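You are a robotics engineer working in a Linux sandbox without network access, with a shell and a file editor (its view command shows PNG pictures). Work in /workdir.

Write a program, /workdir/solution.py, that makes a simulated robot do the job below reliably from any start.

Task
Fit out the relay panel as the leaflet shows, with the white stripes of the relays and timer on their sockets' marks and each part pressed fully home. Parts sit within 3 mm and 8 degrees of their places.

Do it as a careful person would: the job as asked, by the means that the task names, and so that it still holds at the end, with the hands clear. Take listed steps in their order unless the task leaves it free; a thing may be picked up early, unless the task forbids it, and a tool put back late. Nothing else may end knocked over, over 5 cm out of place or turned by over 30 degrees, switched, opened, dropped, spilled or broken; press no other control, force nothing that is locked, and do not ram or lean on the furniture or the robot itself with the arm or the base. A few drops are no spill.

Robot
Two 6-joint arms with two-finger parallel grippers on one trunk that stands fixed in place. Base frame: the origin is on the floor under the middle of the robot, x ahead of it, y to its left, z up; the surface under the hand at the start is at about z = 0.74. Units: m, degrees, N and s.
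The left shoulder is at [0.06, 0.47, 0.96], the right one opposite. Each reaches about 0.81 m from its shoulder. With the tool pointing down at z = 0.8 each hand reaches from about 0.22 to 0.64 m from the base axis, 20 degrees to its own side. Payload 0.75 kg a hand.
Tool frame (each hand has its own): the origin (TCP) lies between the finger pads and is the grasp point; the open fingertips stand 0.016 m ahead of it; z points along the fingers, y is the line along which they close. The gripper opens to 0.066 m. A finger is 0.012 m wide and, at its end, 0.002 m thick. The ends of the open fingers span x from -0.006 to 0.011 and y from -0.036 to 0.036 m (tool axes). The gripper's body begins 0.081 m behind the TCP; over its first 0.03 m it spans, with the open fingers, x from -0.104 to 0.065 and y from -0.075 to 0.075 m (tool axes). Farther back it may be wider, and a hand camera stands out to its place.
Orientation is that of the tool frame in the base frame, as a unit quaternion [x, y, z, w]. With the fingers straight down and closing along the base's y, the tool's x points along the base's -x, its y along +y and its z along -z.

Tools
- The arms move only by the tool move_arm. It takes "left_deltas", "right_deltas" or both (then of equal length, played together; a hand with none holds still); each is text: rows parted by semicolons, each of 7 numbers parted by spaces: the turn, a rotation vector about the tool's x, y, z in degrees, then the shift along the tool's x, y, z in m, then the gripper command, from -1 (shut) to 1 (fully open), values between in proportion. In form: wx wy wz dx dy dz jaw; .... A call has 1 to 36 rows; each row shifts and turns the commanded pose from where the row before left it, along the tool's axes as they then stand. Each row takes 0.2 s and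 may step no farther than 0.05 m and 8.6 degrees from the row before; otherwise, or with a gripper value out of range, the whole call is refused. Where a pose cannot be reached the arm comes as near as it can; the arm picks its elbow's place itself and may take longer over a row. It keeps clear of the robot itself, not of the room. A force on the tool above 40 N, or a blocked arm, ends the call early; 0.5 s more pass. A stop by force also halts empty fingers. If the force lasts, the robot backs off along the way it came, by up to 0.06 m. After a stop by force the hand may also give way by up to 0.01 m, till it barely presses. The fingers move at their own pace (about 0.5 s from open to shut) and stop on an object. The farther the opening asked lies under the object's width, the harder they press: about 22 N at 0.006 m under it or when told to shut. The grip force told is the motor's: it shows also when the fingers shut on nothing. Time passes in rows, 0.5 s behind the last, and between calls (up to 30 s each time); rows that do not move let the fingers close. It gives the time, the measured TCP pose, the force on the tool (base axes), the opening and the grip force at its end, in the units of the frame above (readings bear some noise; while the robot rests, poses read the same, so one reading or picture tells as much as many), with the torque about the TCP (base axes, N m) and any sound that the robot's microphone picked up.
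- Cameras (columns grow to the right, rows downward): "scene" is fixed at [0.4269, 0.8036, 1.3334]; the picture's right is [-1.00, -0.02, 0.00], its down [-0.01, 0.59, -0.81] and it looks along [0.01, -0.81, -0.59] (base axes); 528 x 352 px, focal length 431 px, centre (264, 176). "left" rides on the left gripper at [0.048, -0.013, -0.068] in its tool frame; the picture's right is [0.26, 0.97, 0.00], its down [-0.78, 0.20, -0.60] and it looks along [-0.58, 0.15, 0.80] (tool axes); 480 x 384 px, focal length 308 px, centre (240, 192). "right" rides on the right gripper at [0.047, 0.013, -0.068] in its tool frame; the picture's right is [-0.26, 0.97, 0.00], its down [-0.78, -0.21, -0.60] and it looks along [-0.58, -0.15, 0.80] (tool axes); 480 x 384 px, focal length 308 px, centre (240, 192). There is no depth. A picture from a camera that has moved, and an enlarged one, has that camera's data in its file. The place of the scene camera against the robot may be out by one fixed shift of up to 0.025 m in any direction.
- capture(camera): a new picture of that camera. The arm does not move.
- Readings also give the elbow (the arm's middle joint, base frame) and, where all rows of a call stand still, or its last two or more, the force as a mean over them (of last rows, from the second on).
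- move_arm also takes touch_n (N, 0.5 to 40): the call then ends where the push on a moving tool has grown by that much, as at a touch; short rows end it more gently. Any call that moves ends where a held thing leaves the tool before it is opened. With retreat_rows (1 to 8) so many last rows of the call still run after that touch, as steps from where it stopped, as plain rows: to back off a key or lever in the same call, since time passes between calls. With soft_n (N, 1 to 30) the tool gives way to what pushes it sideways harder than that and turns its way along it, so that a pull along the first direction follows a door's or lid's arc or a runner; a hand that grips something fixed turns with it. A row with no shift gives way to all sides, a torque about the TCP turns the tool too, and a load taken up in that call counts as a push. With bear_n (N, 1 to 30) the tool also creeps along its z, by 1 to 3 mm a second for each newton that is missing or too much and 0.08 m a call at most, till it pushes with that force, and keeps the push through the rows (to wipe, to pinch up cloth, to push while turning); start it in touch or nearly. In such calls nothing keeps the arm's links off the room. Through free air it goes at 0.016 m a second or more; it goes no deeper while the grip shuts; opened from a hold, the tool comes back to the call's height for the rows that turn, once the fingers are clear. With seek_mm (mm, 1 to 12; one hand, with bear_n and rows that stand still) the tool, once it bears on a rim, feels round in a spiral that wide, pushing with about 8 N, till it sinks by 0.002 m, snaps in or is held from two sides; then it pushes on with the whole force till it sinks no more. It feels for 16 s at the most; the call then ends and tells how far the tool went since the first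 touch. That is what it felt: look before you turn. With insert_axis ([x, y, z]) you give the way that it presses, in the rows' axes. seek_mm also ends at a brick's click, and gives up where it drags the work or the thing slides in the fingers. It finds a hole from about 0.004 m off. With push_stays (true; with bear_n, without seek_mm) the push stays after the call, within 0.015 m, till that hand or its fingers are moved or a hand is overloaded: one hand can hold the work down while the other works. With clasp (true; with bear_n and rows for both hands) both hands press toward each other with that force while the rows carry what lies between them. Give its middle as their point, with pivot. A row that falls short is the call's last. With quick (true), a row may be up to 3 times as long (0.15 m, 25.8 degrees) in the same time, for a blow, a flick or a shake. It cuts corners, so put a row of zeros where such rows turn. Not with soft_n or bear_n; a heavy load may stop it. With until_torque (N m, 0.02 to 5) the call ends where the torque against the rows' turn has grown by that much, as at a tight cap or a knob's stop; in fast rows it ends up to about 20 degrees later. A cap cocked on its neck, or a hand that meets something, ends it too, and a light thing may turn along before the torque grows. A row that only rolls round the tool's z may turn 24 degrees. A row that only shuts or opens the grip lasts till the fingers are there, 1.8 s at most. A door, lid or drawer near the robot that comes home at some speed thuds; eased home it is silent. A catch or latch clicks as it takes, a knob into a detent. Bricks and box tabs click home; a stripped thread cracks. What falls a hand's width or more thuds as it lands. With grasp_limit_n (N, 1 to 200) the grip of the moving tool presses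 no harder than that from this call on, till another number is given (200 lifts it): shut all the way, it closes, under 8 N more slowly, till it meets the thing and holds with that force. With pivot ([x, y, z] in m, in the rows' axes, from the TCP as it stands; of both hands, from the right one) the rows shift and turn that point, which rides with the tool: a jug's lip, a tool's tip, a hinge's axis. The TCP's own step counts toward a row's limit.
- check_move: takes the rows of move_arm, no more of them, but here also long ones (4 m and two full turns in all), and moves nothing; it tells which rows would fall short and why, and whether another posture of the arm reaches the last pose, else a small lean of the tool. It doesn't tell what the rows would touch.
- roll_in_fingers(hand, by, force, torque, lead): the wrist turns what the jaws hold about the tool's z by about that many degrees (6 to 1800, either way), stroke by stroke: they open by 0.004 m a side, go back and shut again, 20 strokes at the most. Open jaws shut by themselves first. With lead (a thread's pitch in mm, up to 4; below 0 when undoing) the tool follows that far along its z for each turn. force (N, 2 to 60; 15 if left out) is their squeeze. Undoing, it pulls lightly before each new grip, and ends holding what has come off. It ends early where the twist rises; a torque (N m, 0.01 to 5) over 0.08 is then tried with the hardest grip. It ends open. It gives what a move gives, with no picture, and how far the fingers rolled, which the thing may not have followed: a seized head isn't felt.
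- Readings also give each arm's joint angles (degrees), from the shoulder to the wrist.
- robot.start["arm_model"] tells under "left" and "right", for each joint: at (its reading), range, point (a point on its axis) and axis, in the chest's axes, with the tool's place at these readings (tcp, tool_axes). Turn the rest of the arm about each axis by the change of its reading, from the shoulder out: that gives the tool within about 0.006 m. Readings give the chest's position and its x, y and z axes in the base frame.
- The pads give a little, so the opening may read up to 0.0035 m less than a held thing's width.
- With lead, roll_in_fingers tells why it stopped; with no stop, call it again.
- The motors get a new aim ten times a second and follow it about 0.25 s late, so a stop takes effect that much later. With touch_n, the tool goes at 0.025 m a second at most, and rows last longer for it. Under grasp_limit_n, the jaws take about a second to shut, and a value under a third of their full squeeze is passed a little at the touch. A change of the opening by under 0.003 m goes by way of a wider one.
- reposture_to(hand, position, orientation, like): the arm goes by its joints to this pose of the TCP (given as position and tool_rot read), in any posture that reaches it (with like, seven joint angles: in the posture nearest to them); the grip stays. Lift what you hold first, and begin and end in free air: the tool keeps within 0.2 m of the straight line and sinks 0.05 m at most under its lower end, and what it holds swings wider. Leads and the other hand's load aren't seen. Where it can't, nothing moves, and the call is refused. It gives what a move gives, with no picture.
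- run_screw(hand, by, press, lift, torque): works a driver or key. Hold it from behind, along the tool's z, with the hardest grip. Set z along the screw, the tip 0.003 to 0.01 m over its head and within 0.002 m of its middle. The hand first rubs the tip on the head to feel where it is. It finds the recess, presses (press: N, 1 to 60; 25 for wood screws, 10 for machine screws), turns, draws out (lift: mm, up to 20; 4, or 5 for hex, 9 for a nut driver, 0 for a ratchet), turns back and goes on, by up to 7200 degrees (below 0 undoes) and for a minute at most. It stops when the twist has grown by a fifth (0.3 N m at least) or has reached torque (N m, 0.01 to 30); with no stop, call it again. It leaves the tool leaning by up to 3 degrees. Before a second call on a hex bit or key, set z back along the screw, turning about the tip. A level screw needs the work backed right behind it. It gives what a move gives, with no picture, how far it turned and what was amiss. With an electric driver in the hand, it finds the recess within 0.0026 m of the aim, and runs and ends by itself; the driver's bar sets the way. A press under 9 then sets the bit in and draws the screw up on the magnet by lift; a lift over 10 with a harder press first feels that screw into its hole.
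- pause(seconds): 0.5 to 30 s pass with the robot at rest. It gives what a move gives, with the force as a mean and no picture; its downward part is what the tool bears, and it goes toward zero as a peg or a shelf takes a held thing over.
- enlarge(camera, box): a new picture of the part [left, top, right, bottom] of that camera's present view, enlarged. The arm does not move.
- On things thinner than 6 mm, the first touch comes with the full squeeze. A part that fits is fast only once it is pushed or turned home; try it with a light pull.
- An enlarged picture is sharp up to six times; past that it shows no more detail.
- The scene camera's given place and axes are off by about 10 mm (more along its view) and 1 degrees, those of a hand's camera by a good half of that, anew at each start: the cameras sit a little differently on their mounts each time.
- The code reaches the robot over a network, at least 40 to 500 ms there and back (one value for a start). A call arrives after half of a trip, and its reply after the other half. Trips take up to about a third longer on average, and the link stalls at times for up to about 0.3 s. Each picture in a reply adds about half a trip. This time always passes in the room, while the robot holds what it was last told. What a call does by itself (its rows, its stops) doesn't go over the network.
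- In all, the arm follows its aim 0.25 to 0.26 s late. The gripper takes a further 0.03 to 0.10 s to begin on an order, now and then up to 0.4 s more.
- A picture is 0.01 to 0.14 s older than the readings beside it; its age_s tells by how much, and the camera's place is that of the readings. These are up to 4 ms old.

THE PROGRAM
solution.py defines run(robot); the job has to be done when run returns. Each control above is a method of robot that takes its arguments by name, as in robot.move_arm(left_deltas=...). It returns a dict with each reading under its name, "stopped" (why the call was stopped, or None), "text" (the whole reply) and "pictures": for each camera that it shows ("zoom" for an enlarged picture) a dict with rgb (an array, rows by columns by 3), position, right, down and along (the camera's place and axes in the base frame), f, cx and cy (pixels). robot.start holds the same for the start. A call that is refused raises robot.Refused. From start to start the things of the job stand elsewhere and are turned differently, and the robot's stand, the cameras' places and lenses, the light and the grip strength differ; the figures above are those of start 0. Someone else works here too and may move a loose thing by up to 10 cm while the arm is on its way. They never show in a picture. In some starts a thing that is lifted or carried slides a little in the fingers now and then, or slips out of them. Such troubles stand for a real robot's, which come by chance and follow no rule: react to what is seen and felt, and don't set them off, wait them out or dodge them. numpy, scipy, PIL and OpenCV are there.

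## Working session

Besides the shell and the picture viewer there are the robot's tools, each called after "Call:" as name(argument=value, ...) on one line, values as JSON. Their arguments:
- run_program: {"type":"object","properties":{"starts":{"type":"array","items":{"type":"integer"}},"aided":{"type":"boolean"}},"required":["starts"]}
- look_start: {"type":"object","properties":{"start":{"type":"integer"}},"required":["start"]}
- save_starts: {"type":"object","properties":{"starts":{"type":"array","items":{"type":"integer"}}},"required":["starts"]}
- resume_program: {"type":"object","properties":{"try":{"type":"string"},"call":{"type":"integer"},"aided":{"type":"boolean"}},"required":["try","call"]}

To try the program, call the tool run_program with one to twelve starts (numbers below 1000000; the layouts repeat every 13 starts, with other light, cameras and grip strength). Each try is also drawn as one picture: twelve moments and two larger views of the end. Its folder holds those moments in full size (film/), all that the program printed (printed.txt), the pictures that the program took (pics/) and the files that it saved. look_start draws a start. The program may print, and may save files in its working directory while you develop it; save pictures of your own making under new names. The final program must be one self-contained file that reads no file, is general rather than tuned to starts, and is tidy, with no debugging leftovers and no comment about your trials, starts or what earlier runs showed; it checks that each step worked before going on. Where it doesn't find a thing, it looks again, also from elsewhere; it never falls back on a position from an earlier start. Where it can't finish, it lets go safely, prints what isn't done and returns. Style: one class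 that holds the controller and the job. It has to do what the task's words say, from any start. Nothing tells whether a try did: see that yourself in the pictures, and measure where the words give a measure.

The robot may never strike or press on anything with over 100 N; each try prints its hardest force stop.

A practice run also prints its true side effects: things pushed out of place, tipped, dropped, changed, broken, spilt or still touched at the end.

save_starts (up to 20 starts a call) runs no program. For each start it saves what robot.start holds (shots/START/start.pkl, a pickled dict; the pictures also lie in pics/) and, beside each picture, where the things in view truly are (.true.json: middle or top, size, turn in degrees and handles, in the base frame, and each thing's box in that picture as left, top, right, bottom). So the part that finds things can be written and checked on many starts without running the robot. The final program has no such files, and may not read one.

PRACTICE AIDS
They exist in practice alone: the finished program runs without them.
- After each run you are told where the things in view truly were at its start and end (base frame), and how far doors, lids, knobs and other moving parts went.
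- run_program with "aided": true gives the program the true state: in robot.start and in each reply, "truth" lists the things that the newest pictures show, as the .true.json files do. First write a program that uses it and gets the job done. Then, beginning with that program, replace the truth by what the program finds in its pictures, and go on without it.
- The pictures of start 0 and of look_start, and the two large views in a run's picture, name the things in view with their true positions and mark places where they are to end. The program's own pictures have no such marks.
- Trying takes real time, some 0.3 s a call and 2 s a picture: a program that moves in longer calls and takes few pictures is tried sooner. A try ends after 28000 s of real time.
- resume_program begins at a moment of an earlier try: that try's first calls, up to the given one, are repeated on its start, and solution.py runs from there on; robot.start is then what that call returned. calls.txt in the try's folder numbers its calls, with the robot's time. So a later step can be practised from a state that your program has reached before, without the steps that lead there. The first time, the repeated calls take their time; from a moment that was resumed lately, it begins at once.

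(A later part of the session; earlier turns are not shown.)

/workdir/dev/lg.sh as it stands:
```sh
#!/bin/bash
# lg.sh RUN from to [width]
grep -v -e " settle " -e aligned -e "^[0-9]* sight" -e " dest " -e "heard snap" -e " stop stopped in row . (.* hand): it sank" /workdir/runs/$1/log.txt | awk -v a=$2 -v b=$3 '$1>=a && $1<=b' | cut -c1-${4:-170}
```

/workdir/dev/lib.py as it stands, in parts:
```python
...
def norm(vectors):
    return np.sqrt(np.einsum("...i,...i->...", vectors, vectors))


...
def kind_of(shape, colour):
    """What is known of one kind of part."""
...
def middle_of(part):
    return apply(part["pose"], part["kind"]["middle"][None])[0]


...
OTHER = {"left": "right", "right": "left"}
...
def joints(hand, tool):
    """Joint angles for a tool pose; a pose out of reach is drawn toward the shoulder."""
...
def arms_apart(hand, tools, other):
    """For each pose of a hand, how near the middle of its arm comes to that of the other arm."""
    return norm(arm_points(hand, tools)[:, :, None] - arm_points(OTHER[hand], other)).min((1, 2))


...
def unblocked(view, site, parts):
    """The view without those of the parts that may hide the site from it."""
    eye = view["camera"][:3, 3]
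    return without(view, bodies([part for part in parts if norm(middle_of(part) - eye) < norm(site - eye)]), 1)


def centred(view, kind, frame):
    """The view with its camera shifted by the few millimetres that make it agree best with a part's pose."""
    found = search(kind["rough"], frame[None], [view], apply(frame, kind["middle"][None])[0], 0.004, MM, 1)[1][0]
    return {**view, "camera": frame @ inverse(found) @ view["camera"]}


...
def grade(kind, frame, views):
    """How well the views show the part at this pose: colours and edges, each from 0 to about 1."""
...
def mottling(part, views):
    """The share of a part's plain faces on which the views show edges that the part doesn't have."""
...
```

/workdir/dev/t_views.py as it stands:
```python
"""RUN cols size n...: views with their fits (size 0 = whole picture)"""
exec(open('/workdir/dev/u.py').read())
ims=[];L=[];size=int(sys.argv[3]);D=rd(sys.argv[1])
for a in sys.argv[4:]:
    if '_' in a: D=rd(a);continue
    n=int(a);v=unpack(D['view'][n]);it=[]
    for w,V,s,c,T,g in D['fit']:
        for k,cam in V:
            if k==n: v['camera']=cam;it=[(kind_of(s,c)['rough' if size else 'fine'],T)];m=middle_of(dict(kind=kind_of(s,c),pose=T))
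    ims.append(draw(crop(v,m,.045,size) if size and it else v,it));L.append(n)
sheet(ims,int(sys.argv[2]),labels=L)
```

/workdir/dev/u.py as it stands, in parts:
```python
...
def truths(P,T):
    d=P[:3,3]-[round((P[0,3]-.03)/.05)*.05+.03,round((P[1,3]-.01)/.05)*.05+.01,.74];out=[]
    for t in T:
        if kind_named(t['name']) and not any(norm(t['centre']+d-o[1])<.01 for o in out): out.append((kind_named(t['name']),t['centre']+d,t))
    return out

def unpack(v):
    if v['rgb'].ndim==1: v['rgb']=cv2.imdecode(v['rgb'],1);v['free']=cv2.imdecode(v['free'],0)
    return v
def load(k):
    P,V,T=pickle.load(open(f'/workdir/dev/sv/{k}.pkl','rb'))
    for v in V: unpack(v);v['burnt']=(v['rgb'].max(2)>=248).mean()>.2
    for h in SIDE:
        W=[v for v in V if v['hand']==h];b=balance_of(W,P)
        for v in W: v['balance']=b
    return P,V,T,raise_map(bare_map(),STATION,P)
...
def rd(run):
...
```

View /workdir/runs/036_start112/film.png

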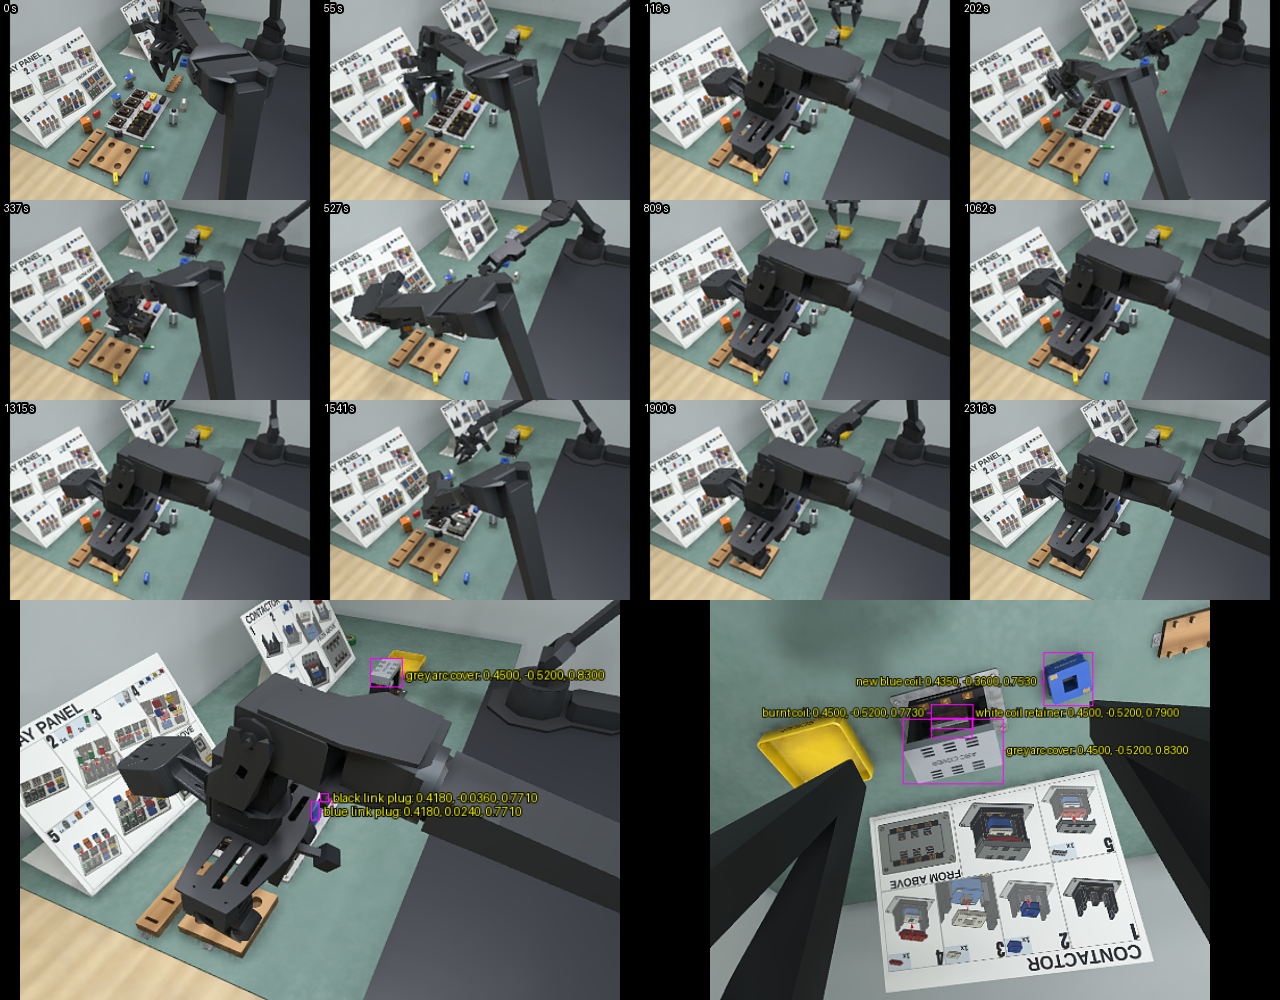

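```bash
cd /workdir && dev/lg.sh 036_start112 636 650 200; dev/lg.sh 036_start112 696 720 160 | head -12; echo ...; dev/lg.sh 036_start112 700 1532 190 | grep -v -e aligned -e settle -e " pass " | head -50; cd dev; python3 - <<'EOF'
exec(open('u.py').read())
D=rd('036_start112');last={}
for h,O,rp,T,F,t,op in D['move']:
    if 636<t<652 or 660<t<670 or 694<t<706:
        print('%.0f'%t,h,len(O),'from',O[0][:3,3],'to',O[-1][:3,3],'got',T[:3,3],joints(h,T).round(),'apart min %.3f end %.3f now %.3f'%(arms_apart(h,O,last[OTHER[h]]).min(),arms_apart(h,O,last[OTHER[h]])[-1],arms_apart(h,T[None],last[OTHER[h]])[0]),np.round(F))
    last[h]=T
EOF
```

```text
638 measure [88, 89] greC g 1.10 o 0.61 moved [ 0.7 0. -0.5] 0 err [ 0.7 -0.8 -0.5] tilt 1 0 yaw 0.00 0 
644 set down -0.37
644 relax [-2.9, -5.9, 3.6] 3.21
649 STOPPED None ['left hand out of reach, approached as far as the arm can: row 4 (row 4: the arm would meet the other arm; short by 0.006 m and 0.0 degrees)']
650 STOPPED None ['left hand out of reach, approached as far as the arm can: row 1 (row 1: the arm would meet the other arm; short by 0.021 m and 1.0 degrees)']
696 STOPPED None ['left hand out of reach, approached as far as the arm can: row 1 (row 1: the arm would meet the other arm; short by 0.018 m and 1.0 degrees)']
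696 pass False 8 ['greycover']
696 pass True 3 ['greycover']
696 pass False 16 ['greycover']
696 pass True 6 ['greycover']
...
868 inspect [114, 115] greC g 1.10 o 0.74 moved [ 1.4 -0.2 0.6] 1 err [ 0.9 -1. -1.6] tilt 0 0 yaw 0.00 0 
881 inspect [116, 117] greC g 0.81 o 0.66 moved [-0.6 -1.1 1.5] 1 err [-0.8 -1.1 -1.1] tilt 0 0 yaw 42.00 -137 
914 inspect [118, 119] greC g 0.76 o 0.54 moved [ 1.5 0.4 -2.8] 4 err [271.6 170.1 -22.4] tilt 0 88 yaw 90.00 118 
929 inspect [120, 121] greC g 0.59 o 0.58 moved [-22. -14.7 27.5] 88 err [ 76.5 -167.2 9.1] tilt 0 16 yaw 90.00 92 
938 inspect [122, 123] greC g 0.82 o 0.67 moved [ 7.8 7.7 25.2] 89 err [ 63.2 224.5 18.3] tilt 0 76 yaw 42.00 143 
938 ==== MOVE grey cover 0.02 left [320.6 -30.6 756.4] call 436 cpu 104 real 1038
950 hover [124] greC g 1.10 o 0.79 moved [-1.8 0.3 0.5] 0 err [-0.9 -0.6 -1. ] tilt 0 0 yaw 0.00 0 
957 shut 10.90 12.00 [-0. 0.5 -0.1] 23.10
967 measure [125, 126] greC g 1.10 o 0.67 moved [-0.5 -0.3 0.8] 0 err [-0.1 -0.2 -1.2] tilt 0 0 yaw -90.00 -89 
971 measure [127, 128] greC g 1.10 o 0.69 moved [0.2 0.3 0.1] 0 err [-0.1 -0.3 -0.7] tilt 1 0 yaw -90.00 -89 
972 pre [-0.2 1.1 27.2 0.3 -0.1 0.1]
976 seek True [ 0.2 0.2 0.4 0.3 -0.1 0.2]
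993 in seat [129, 130] greC g 1.27 o 0.82 moved [-0.1 -0. 0.6] 0 err [-0.1 -0.1 -0.7] tilt 0 0 yaw -90.00 -89 
993 off seat 0.08 0.61 0.30 True
993 ==== MOVE grey cover inf None [699.9 76.8 776.3] call 464 cpu 105 real 1099
993 drag left [695.5 88.9 809.2] [604.5 32.9 809.2]
1011 stop None []
1011 dragged [ -3. 0.6 -21.8] [5.9, -3.5, -0.3]
1014 stop None []
1014 dragged [ 3.3 3.7 -42.3] [4.3, -1.2, -0.1]
1018 stop None []
1018 dragged [ 13. 6.9 -38.6] [7.5, -2.6, 7.3]
1022 stop None []
1022 dragged [ 8.6 11.7 -32.3] [7.6, -1.3, 6.4]
1026 stop None []
1026 dragged [ 22. 28.5 -28.6] [11.8, 3.1, 6.2]
1045 inspect [132, 133] greC g 0.19 o 0.41 moved [ 22.9 -21.8 3.5] 119 err [ 17.4 175.8 21.8] tilt 0 64 yaw 42.00 95 
1127 inspect [139, 140] greC g 0.41 o 0.53 moved [ 24.2 -17.7 7.7] 175 err [ -4.1 30.1 -14.4] tilt 0 176 yaw 90.00 -92 
1139 inspect [141, 142] greC g 0.65 o 0.63 moved [13.7 11.8 26.4] 102 err [ 74.5 224.3 20.3] tilt 0 60 yaw 42.00 74 
1153 inspect [143, 144] greC g 0.50 o 0.55 moved [-17.7 -9.5 1.3] 178 err [ 73.8 -42.1 -8.8] tilt 0 67 yaw -90.00 72 
1163 inspect [145, 146] greC g 0.81 o 0.59 moved [ 0.2 -0.7 -1.8] 6 err [260.3 -52.9 -3.9] tilt 0 88 yaw 90.00 -5 
1193 inspect [147, 148] greC g 0.69 o 0.54 moved [-5.7 4.3 14.7] 33 err [ 50.3 145.7 10.1] tilt 0 111 yaw 42.00 -126 
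1369 inspect [173, 174] blaP g 1.19 o 0.83 moved [ 0.3 -0.1 -0.1] 0 err [-0. -0.2 -0.6] tilt 0 0 yaw 33.00 33 
1376 inspect [175, 176] bluP g 1.16 o 0.84 moved [0.3 0.8 0.3] 0 err [ 0.2 -0.2 -0.2] tilt 0 0 yaw -75.00 -75 
1384 inspect [177, 178] oraR g 1.15 o 0.86 moved [-0.3 -0.4 -0.9] 0 err [-0.6 -0.5 -0.6] tilt 0 0 yaw -34.00 -33 [ 3.5 -1.2 -1.5 -1.6]
1392 inspect [179, 180] redP g 1.23 o 0.83 moved [ 0.6 -0.7 -1.2] 1 err [ 0.2 -1.1 -1.5] tilt 0 0 yaw -109.00 70 
1400 inspect [181, 182] greR g 1.16 o 0.84 moved [-1.3 0.2 -0.7] 1 err [-0.5 0.3 -0.3] tilt 0 0 yaw -161.00 -160 [ 2.4 -1.3 -1.4 -1.7]
1413 inspect [183, 184] greC g 0.86 o 0.67 moved [-0.3 -0.9 0.3] 0 err [-0.7 -0.9 -1.8] tilt 0 0 yaw 42.00 -137 
1431 inspect [185, 186] bluR g 0.93 o 0.81 moved [ 0.3 -1.2 0.2] 1 err [ 0.4 -0.7 -0.1] tilt 0 0 yaw 153.00 152 [ 2.9 -1.5 -1.6 -1.1]
1440 inspect [187, 188] yelP g 1.07 o 0.82 moved [ 0.2 -0.6 -1.1] 1 err [-0.1 -0.6 -0.9] tilt 0 0 yaw 127.00 -53 
1468 inspect [189, 190] bluR g 0.17 o 0.35 moved [11.9 -7.2 2.6] 28 err [ 35.2 520.7 -6.4] tilt 125 0 yaw -83.00 -99 [-0.3 -0.9 -0.5 -0.8]
1478 inspect [191, 192] greR g 0.58 o 0.58 moved [-1.5 -0.1 2.7] 4 err [367.2 -5.1 0.1] tilt 0 177 yaw -161.00 -93 [ 0. -0.3 -0.6 -0.2]
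1490 inspect [193, 194] greR g 0.05 o 0.42 moved [ 2. 16.1 -2.4] 85 err [ 89.1 -758.6 -19.5] tilt 0 91 yaw -161.00 -71 [-0.2 -0.2 -0.7 -0.9]
1515 inspect [195, 196] bluR g 0.94 o 0.85 moved [ 0.1 -0.2 -0.6] 1 err [ 0. 0.3 -1. ] tilt 125 123 yaw -83.00 -83 [-0.1 -0.2 -1.5 -0.4]
1528 more [-0.1 -0.5 -1.2 -0.3] blue 3 3
1532 more [-0. -0.3 -1.1 -0.4] blue 4 4
1532 ==== MOVE grey cover 1.73 right [ 636. -148.6 756.2] call 638 cpu 223 real 1771
638 left 22 from [0.27 0.46 1.1 ] to [ 0.1  -0.03  0.93] got [ 0.1  -0.03  0.92] [-98.  41.  62.  35.  92. -83.] apart min 0.111 end 0.216 now 0.215 [0. 4. 1.]
640 right 7 from [ 0.32 -0.03  0.83] to [ 0.32 -0.03  0.8 ] got [ 0.32 -0.03  0.8 ] [ 60.  43.  76.  -1.  61. -30.] apart min 0.217 end 0.218 now 0.214 [1. 1. 2.]
641 right 3 from [ 0.32 -0.03  0.8 ] to [ 0.32 -0.03  0.8 ] got [ 0.32 -0.03  0.79] [ 60.  43.  76.  -1.  60. -30.] apart min 0.218 end 0.218 now 0.214 [-0. -2.  2.]
642 right 3 from [ 0.32 -0.03  0.8 ] to [ 0.32 -0.02  0.8 ] got [ 0.32 -0.03  0.79] [ 60.  44.  76.  -1.  60. -30.] apart min 0.218 end 0.218 now 0.213 [-3. -7.  0.]
643 right 3 from [ 0.32 -0.02  0.8 ] to [ 0.32 -0.02  0.8 ] got [ 0.32 -0.03  0.79] [ 60.  44.  76.  -1.  60. -30.] apart min 0.218 end 0.219 now 0.213 [-4. -6.  1.]
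644 right 5 from [ 0.32 -0.02  0.8 ] to [ 0.32 -0.02  0.79] got [ 0.32 -0.03  0.78] [ 60.  44.  75.  -1.  60. -30.] apart min 0.217 end 0.217 now 0.211 [-3. -6.  4.]
646 right 4 from [ 0.32 -0.02  0.79] to [ 0.32 -0.02  0.79] got [ 0.32 -0.03  0.78] [ 60.  45.  75.  -1.  60. -30.] apart min 0.217 end 0.217 now 0.211 [-1. -2.  2.]
648 right 6 from [ 0.32 -0.02  0.79] to [ 0.32 -0.02  0.86] got [ 0.32 -0.03  0.84] [ 60.  40.  73.  -1.  69. -30.] apart min 0.217 end 0.219 now 0.214 [ 0.  1. -4.]
649 left 22 from [ 0.1  -0.03  0.93] to [0.27 0.46 1.1 ] got [0.21 0.02 0.96] [-84.  31.  70.  30.  91. -71.] apart min 0.110 end 0.493 now 0.120 [ 1. -9.  0.]
650 left 19 from [0.2  0.02 0.96] to [0.27 0.46 1.1 ] got [0.21 0.02 0.96] [-84.  31.  70.  30.  91. -71.] apart min 0.109 end 0.493 now 0.120 [ 0. -8. -0.]
651 left 19 from [0.2  0.02 0.95] to [0.27 0.46 1.1 ] got [0.21 0.02 0.96] [-84.  31.  70.  30.  91. -71.] apart min 0.110 end 0.493 now 0.121 [ 0. -6.  0.]
661 left 19 from [0.2  0.02 0.96] to [0.27 0.46 1.1 ] got [0.21 0.02 0.96] [-84.  31.  70.  30.  91. -71.] apart min 0.110 end 0.493 now 0.121 [-0. -4. -1.]
662 right 4 from [ 0.32 -0.02  0.86] to [ 0.32 -0.02  0.86] got [ 0.32 -0.03  0.84] [ 60.  39.  73.  -1.  69. -29.] apart min 0.124 end 0.124 now 0.120 [ 0. -1. -2.]
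663 right 6 from [ 0.32 -0.02  0.86] to [ 0.32 -0.02  0.94] got [ 0.32 -0.03  0.84] [ 60.  39.  72.  -1.  69. -29.] apart min 0.123 end 0.124 now 0.120 [ 0. -2. -4.]
665 left 19 from [0.2  0.02 0.96] to [0.27 0.46 1.1 ] got [0.2  0.02 0.96] [-84.  31.  70.  30.  91. -71.] apart min 0.110 end 0.491 now 0.121 [-0.  1.  1.]
666 left 19 from [0.2  0.02 0.96] to [0.27 0.46 1.1 ] got [0.2  0.02 0.96] [-84.  31.  70.  30.  91. -71.] apart min 0.111 end 0.491 now 0.121 [-0. -3.  2.]
668 left 19 from [0.2  0.02 0.96] to [0.27 0.46 1.1 ] got [0.2  0.02 0.96] [-84.  31.  71.  30.  91. -71.] apart min 0.111 end 0.491 now 0.122 [-0.  4. -1.]
669 left 19 from [0.2  0.02 0.95] to [0.27 0.46 1.1 ] got [0.21 0.02 0.96] [-84.  31.  71.  30.  91. -71.] apart min 0.112 end 0.491 now 0.121 [ 0. -6.  1.]
696 left 19 from [0.2  0.03 0.95] to [0.27 0.46 1.1 ] got [0.2  0.03 0.94] [-84.  31.  73.  30.  91. -71.] apart min 0.118 end 0.491 now 0.128 [0. 3. 1.]
701 right 20 from [ 0.32 -0.03  0.85] to [ 0.26 -0.47  1.1 ] got [ 0.27 -0.47  1.09] [ -0. -35. 115.  -0.  90.  -0.] apart min 0.130 end 0.458 now 0.458 [ 2. -0.  2.]
```

```bash
cd /workdir; cd dev; python3 t_views.py 036_start112 4 260 116 117 122 123 183 184 141 142
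```

```text
(no output)
```

View /workdir/view/a.png

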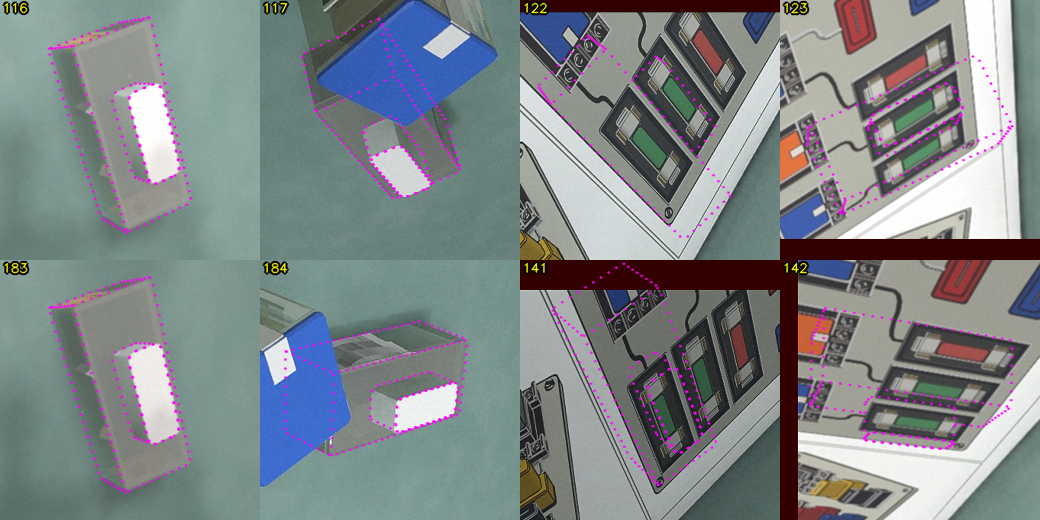

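```bash
cd /workdir/dev && cat t_ph.py t_ph2.py | head -60
```

```text
from u import *
out=[]
for r in sorted(glob.glob('/workdir/runs/02[378]_*')+glob.glob('/workdir/runs/030_*')):
    r=r.split('/')[-1];D=rd(r)
    if 'P' not in D: continue
    for w,V,s,c,T,g in D['fit']:
        if w!='inspect': continue
        kd=kind_of(s,c);views=[{**D['view'][k],'camera':cam} for k,cam in V];p=dict(kind=kd,pose=T)
        tr=truths(D['P'],sum([v['truth'] for v in views],[]))
        e=min([norm(t[1]-middle_of(p)) for t in tr if t[0] is kd]+[1])
        out.append((r,[k for k,_ in V],s,c,T,e,views,D['P'],g))
pickle.dump(out,open('insp.pkl','wb'));print(len(out),sum(o[5]>.008 for o in out))
from u import *
O=pickle.load(open('insp.pkl','rb'))
def busy(p,views):
    model,out=p['kind']['fine'],[]
    for v in views:
        mm=MM*v['f']/norm(v['camera'][:3,3]-middle_of(p))
        free=v['free'].copy()
        M=inverse(v['camera'])@p['pose'];idx=visible_edges(model,inverse(M)[:3,3])
        for u in np.rint(project(v,apply(M,model['points'][idx]))).astype(int): cv2.circle(free,tuple(map(int,u)),int(1.8*mm+.5),0,-1)
        rgb=cv2.GaussianBlur(v['rgb'],(0,0),1.0)
        k=2*int(.7*mm)+1
        b=cv2.morphologyEx(rgb,cv2.MORPH_GRADIENT,np.ones((k,k))).max(2)/(rgb.max(2)+40.)
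        index,weight,like=surface_seen(model,p['pose'],{**v,'free':free})
        weight=weight*(model['colours'][index]==p['kind']['colour'])
        out.append(weight@ramp(lookup(b,pixels(v,apply(p['pose'],model['spots'][index]))),.15,.3)/(weight.sum()+1))
    return np.array(out)
R=[]
for r,n,s,c,T,e,views,P,g in O:
    if s!='plug' and e<.008: continue
    views=[unpack(dict(v)) for v in views];p=dict(kind=kind_of(s,c),pose=T)
    vs=[centred(v,p['kind'],T) for v in views]
    col,ed=grade(p['kind'],T,vs);gr=2*col*(ed-.2)
    ok=gr>=.4 and ed>=max(.66,.85-gr/4)
    b=busy(p,vs) if s=='plug' else np.zeros(1)
    R.append((r,n,s,c,e,gr,ed,b,ok))
    if (e>.008 and ed>.62 and gr>.4) or (e<.008 and (b.mean()>.08 or ed<.74)): print(r,n,nm(p['kind']),'e %.0f g %.2f o %.2f'%(e*1e3,gr,ed),b,'OK' if ok else '')
t=np.array([(x[6],x[7].mean()) for x in R if x[4]<.008]);print(len(t),np.percentile(t,[0,5,50,95,100],axis=0).T)
```

```bash
cd /workdir/dev && cat > t_ph3.py <<'EOF'
from u import *
import sys
out=[]
for r in sorted(glob.glob('/workdir/runs/02[78]_*')+glob.glob('/workdir/runs/03[056]_*'))[int(sys.argv[1])::2]:
    r=r.split('/')[-1];D=rd(r)
    if 'P' not in D: continue
    booked=[]
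    for w,V,s,c,T,g in D['fit']:
        if w!='inspect': continue
        kd=kind_of(s,c);views=[unpack({**D['view'][k],'camera':cam}) for k,cam in V];p=dict(kind=kd,pose=T)
        tr=truths(D['P'],sum([v['truth'] for v in views],[]))
        e=min([norm(t[1]-middle_of(p)) for t in tr if t[0]['shape']==s]+[1])
        t=views[0]['t'];st=[x for x in D['state'] if x[0]<=t]
        known=[{**q,'kind':kind_of(*q['kind'])} for q in st[-1][2]] if st else list(booked)
        known=[q for q in known if norm(middle_of(q)-middle_of(p))>.02 and not (st and q['kind'] is kind_of(*g[:2]) and not q.get('home'))]
        vs=[centred(v,kd,T) for v in views]
        col,ed=grade(kd,T,vs);gr=2*col*(ed-.2)
        vm=[unblocked(v,middle_of(p),known) for v in vs]
        col2,ed2=grade(kd,T,vm);gr2=2*col2*(ed2-.2)
        if e<.008: booked.append(p)
        out.append((r,[k for k,_ in V],s,c,e,gr,ed,mottling(p,vs),gr2,ed2,mottling(p,vm),np.degrees(np.arccos(T[2,2].clip(-1,1))),middle_of(p)))
pickle.dump(out,open('ph3_%s.pkl'%sys.argv[1],'wb'));print(len(out))
EOF
(python3 t_ph3.py 0 & python3 t_ph3.py 1; wait) 2>&1 | tail; cat > t_ph4.py <<'EOF'
import pickle,numpy as np
np.set_printoptions(precision=2,suppress=True,linewidth=170)
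O=pickle.load(open('ph3_0.pkl','rb'))+pickle.load(open('ph3_1.pkl','rb'))
for sh in('fuse','cover','plug','relay'):
    T=np.array([o[5:11] for o in O if o[2]==sh and o[4]<.008]);print('##',sh,len(T));print(np.percentile(T,[1,10,50,90,99],axis=0).T[[1,2,4,5]])
    for o in sorted(O,key=lambda o:(o[4]<.008,o[6])):
        if o[2]==sh and ((o[4]>=.008 and max(o[6],o[9])>.635 and o[5]>.45) or (o[4]<.008 and (o[6]<.685 or o[9]<.685))):
            print('T' if o[4]<.008 else 'f',o[0][:4]+o[0][9:],o[1][0],o[3][:3],'e%.0f g%.2f o%.2f m%.2f | g%.2f o%.2f m%.2f t%.0f'%(o[4]*1e3,*o[5:12]))
EOF
python3 t_ph4.py
```

```text
615
638
## fuse 215
[[0.66 0.7  0.77 0.82 0.84]
 [0.01 0.11 0.19 0.28 0.37]
 [0.66 0.7  0.77 0.82 0.84]
 [0.01 0.11 0.19 0.28 0.37]]
T 030_88 57 gre e1 g0.60 o0.63 m0.26 | g0.60 o0.63 m0.26 t3
T 035_106 74 gre e3 g0.65 o0.65 m0.20 | g0.65 o0.65 m0.20 t1
T 030_84 83 gre e2 g0.63 o0.66 m0.29 | g0.63 o0.66 m0.29 t3
T 027_68 80 gre e3 g0.59 o0.67 m0.31 | g0.59 o0.67 m0.31 t4
T 035_104 47 gre e1 g0.71 o0.68 m0.14 | g0.71 o0.68 m0.14 t2
T 027_65 65 gre e3 g0.73 o0.68 m0.02 | g0.76 o0.70 m0.02 t1
T 035_107 48 gre e2 g0.66 o0.68 m0.23 | g0.66 o0.68 m0.23 t0
T 035_106 62 gre e2 g0.66 o0.68 m0.27 | g0.66 o0.68 m0.27 t2
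T 036_120 54 gre e1 g0.69 o0.68 m0.15 | g0.69 o0.68 m0.15 t3
T 036_120 46 gre e1 g0.69 o0.68 m0.14 | g0.69 o0.68 m0.14 t2
T 027_72 51 gre e1 g0.68 o0.68 m0.19 | g0.68 o0.68 m0.19 t1
## cover 199
[[0.65 0.72 0.78 0.81 0.83]
 [0.   0.01 0.02 0.06 0.08]
 [0.65 0.72 0.78 0.81 0.83]
 [0.   0.01 0.02 0.06 0.08]]
f 036_112 122 gre e234 g0.77 o0.66 m0.38 | g0.77 o0.66 m0.38 t77
T 035_100 33 gre e2 g0.22 o0.40 m0.02 | g0.22 o0.40 m0.02 t0
T 036_113 41 gre e1 g0.26 o0.43 m0.00 | g0.26 o0.43 m0.00 t0
T 036_112 116 gre e2 g0.77 o0.66 m0.05 | g1.05 o0.73 m0.00 t1
T 035_100 100 gre e2 g0.86 o0.66 m0.04 | g0.86 o0.66 m0.04 t0
T 036_112 183 gre e2 g0.82 o0.67 m0.04 | g1.04 o0.73 m0.03 t0
T 036_120 36 gre e2 g0.89 o0.67 m0.00 | g0.89 o0.67 m0.00 t0
T 036_112 41 gre e2 g0.86 o0.67 m0.03 | g0.86 o0.67 m0.03 t0
T 036_112 49 gre e2 g1.01 o0.67 m0.02 | g1.01 o0.67 m0.02 t0
T 028_76 37 gre e2 g0.90 o0.68 m0.01 | g0.90 o0.68 m0.01 t0
T 030_92 42 gre e2 g0.95 o0.68 m0.03 | g0.95 o0.68 m0.03 t0
T 030_89 42 gre e3 g1.02 o0.68 m0.01 | g1.02 o0.68 m0.01 t1
## plug 263
[[0.76 0.78 0.82 0.84 0.85]
 [0.   0.   0.   0.06 0.1 ]
 [0.76 0.78 0.82 0.84 0.85]
 [0.   0.   0.   0.06 0.1 ]]
f 030_89 171 bla e131 g0.73 o0.64 m0.64 | g0.73 o0.64 m0.64 t89
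f 027_68 59 bla e142 g0.69 o0.64 m0.25 | g0.69 o0.64 m0.25 t105
f 030_89 165 bla e106 g0.84 o0.64 m0.41 | g0.84 o0.64 m0.41 t94
f 030_90 64 bla e140 g0.80 o0.65 m0.37 | g0.80 o0.65 m0.37 t105
f 030_89 159 bla e88 g0.85 o0.66 m0.38 | g0.85 o0.66 m0.38 t91
f 030_89 58 bla e140 g0.80 o0.67 m0.51 | g0.80 o0.67 m0.51 t93
f 030_89 162 bla e93 g0.77 o0.67 m0.35 | g0.77 o0.67 m0.35 t81
f 035_102 58 bla e141 g0.80 o0.69 m0.51 | g0.80 o0.69 m0.51 t91
f 030_89 168 bla e114 g0.81 o0.70 m0.23 | g0.81 o0.70 m0.23 t93
f 035_103 67 bla e156 g0.75 o0.71 m0.20 | g0.75 o0.71 m0.20 t143
## relay 422
[[0.72 0.78 0.82 0.85 0.86]
 [0.   0.   0.   0.09 0.3 ]
 [0.72 0.78 0.82 0.85 0.86]
 [0.   0.   0.   0.09 0.3 ]]
f 036_111 195 gre e210 g0.58 o0.62 m0.46 | g0.61 o0.64 m0.48 t163
f 028_74 496 gre e598 g0.47 o0.64 m0.17 | g0.47 o0.64 m0.17 t117
f 028_74 262 gre e191 g0.76 o0.71 m0.54 | g0.76 o0.71 m0.54 t121
T 036_111 197 gre e6 g0.49 o0.53 m0.06 | g0.49 o0.53 m0.06 t178
T 036_111 168 gre e8 g0.39 o0.54 m0.05 | g0.39 o0.54 m0.05 t177
```

```bash
cd /workdir/dev && python3 - <<'EOF'
import pickle,numpy as np
O=pickle.load(open('ph3_0.pkl','rb'))+pickle.load(open('ph3_1.pkl','rb'))
for o in sorted(O,key=lambda o:(o[2],o[6])):
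    if o[2]!='plug' and o[4]>=.008 and max(o[6],o[9])>.5: print(o[0][:4]+o[0][9:],o[1][0],o[3][:4],o[2],'e%.0f g%.2f o%.2f m%.2f | g%.2f o%.2f m%.2f t%.0f'%(o[4]*1e3,*o[5:12]))
EOF
python3 t_views.py 035_start100 6 200 33 34 036_start113 41 42 036_start111 168 169 197 198 030_start88 57 58 035_start106 74 75
```

```text
036_113 66 grey cover e209 g0.62 o0.50 m0.20 | g0.62 o0.50 m0.20 t105
036_112 139 grey cover e398 g0.38 o0.52 m0.17 | g0.32 o0.47 m0.17 t176
036_113 68 grey cover e257 g0.59 o0.52 m0.34 | g0.59 o0.52 m0.34 t80
036_113 62 grey cover e186 g0.30 o0.53 m0.13 | g0.30 o0.53 m0.13 t119
036_112 147 grey cover e154 g0.66 o0.53 m0.30 | g0.66 o0.53 m0.30 t112
036_113 60 grey cover e219 g0.56 o0.54 m0.37 | g0.56 o0.54 m0.37 t91
035_100 62 grey cover e188 g0.53 o0.54 m0.32 | g0.53 o0.54 m0.32 t106
036_112 143 grey cover e85 g0.50 o0.55 m0.34 | g0.50 o0.55 m0.34 t68
035_100 112 grey cover e119 g0.71 o0.55 m0.27 | g0.71 o0.55 m0.27 t111
036_113 64 grey cover e208 g0.57 o0.56 m0.38 | g0.57 o0.56 m0.38 t92
035_100 72 grey cover e116 g0.74 o0.57 m0.23 | g0.74 o0.57 m0.23 t179
035_100 106 grey cover e205 g0.60 o0.58 m0.40 | g0.60 o0.58 m0.40 t91
036_112 141 grey cover e237 g0.59 o0.59 m0.46 | g0.59 o0.59 m0.46 t61
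035_100 60 grey cover e185 g0.64 o0.59 m0.30 | g0.64 o0.59 m0.30 t47
036_112 145 grey cover e267 g0.77 o0.59 m0.27 | g0.77 o0.59 m0.27 t88
036_112 120 grey cover e192 g0.61 o0.59 m0.28 | g0.61 o0.59 m0.28 t16
036_112 122 grey cover e234 g0.77 o0.66 m0.38 | g0.77 o0.66 m0.38 t77
027_68 73 gree fuse e38 g0.15 o0.56 m0.08 | g0.15 o0.56 m0.08 t40
030_84 81 gree fuse e35 g0.39 o0.61 m0.23 | g0.21 o0.61 m0.10 t6
036_111 164 grey relay e196 g0.37 o0.50 m0.32 | g0.40 o0.52 m0.36 t98
035_107 200 grey relay e32 g0.23 o0.50 m0.12 | g0.23 o0.50 m0.12 t2
028_74 296 blue relay e202 g0.39 o0.50 m0.28 | g0.39 o0.50 m0.28 t45
030_90 212 grey relay e595 g0.48 o0.51 m0.09 | g0.48 o0.51 m0.09 t121
036_111 154 grey relay e108 g0.42 o0.51 m0.19 | g0.42 o0.51 m0.19 t44
028_74 440 grey relay e562 g0.45 o0.51 m0.06 | g0.45 o0.51 m0.06 t178
036_115 211 blue relay e111 g0.28 o0.51 m0.16 | g0.29 o0.51 m0.16 t13
028_74 298 blue relay e210 g0.40 o0.51 m0.24 | g0.40 o0.51 m0.24 t3
028_74 384 blue relay e211 g0.43 o0.52 m0.24 | g0.43 o0.52 m0.24 t4
028_74 524 grey relay e562 g0.47 o0.52 m0.05 | g0.47 o0.52 m0.05 t178
028_74 268 blue relay e570 g0.43 o0.52 m0.00 | g0.43 o0.52 m0.00 t120
030_93 45 grey relay e78 g0.34 o0.53 m0.36 | g0.34 o0.53 m0.36 t122
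028_74 210 blue relay e242 g0.44 o0.54 m0.26 | g0.44 o0.54 m0.26 t2
028_74 236 grey relay e569 g0.54 o0.55 m0.03 | g0.54 o0.55 m0.03 t119
036_112 191 grey relay e155 g0.53 o0.55 m0.34 | g0.53 o0.55 m0.34 t178
028_74 324 grey relay e578 g0.32 o0.56 m0.12 | g0.32 o0.56 m0.12 t108
028_74 410 grey relay e584 g0.29 o0.56 m0.13 | g0.29 o0.56 m0.13 t179
028_74 382 grey relay e599 g0.47 o0.56 m0.18 | g0.47 o0.56 m0.18 t117
028_74 58 blue relay e205 g0.46 o0.57 m0.26 | g0.46 o0.57 m0.26 t47
036_111 170 grey relay e134 g0.52 o0.57 m0.40 | g0.52 o0.57 m0.40 t106
028_74 580 grey relay e609 g0.50 o0.57 m0.30 | g0.50 o0.57 m0.30 t179
028_74 354 grey relay e570 g0.45 o0.57 m0.16 | g0.45 o0.57 m0.16 t116
028_74 204 grey relay e571 g0.47 o0.57 m0.16 | g0.47 o0.57 m0.16 t113
028_74 294 grey relay e609 g0.52 o0.58 m0.28 | g0.52 o0.58 m0.28 t179
036_111 191 grey relay e139 g0.67 o0.59 m0.36 | g0.67 o0.59 m0.36 t101
036_111 158 grey relay e170 g0.62 o0.60 m0.30 | g0.62 o0.60 m0.30 t6
028_74 550 grey relay e608 g0.53 o0.60 m0.30 | g0.53 o0.60 m0.30 t179
036_111 193 grey relay e188 g0.53 o0.60 m0.49 | g0.53 o0.60 m0.49 t102
028_74 380 grey relay e609 g0.54 o0.61 m0.32 | g0.54 o0.61 m0.32 t179
028_74 466 grey relay e609 g0.55 o0.61 m0.30 | g0.55 o0.61 m0.30 t179
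028_74 208 grey relay e585 g0.33 o0.61 m0.18 | g0.33 o0.61 m0.18 t180
028_74 56 grey relay e278 g0.69 o0.61 m0.27 | g0.69 o0.61 m0.27 t179
028_74 88 grey relay e315 g0.68 o0.62 m0.24 | g0.68 o0.62 m0.24 t117
036_111 195 grey relay e210 g0.58 o0.62 m0.46 | g0.61 o0.64 m0.48 t163
028_74 206 grey relay e183 g0.71 o0.63 m0.28 | g0.71 o0.63 m0.28 t179
028_74 496 grey relay e598 g0.47 o0.64 m0.17 | g0.47 o0.64 m0.17 t117
028_74 262 grey relay e191 g0.76 o0.71 m0.54 | g0.76 o0.71 m0.54 t121
```

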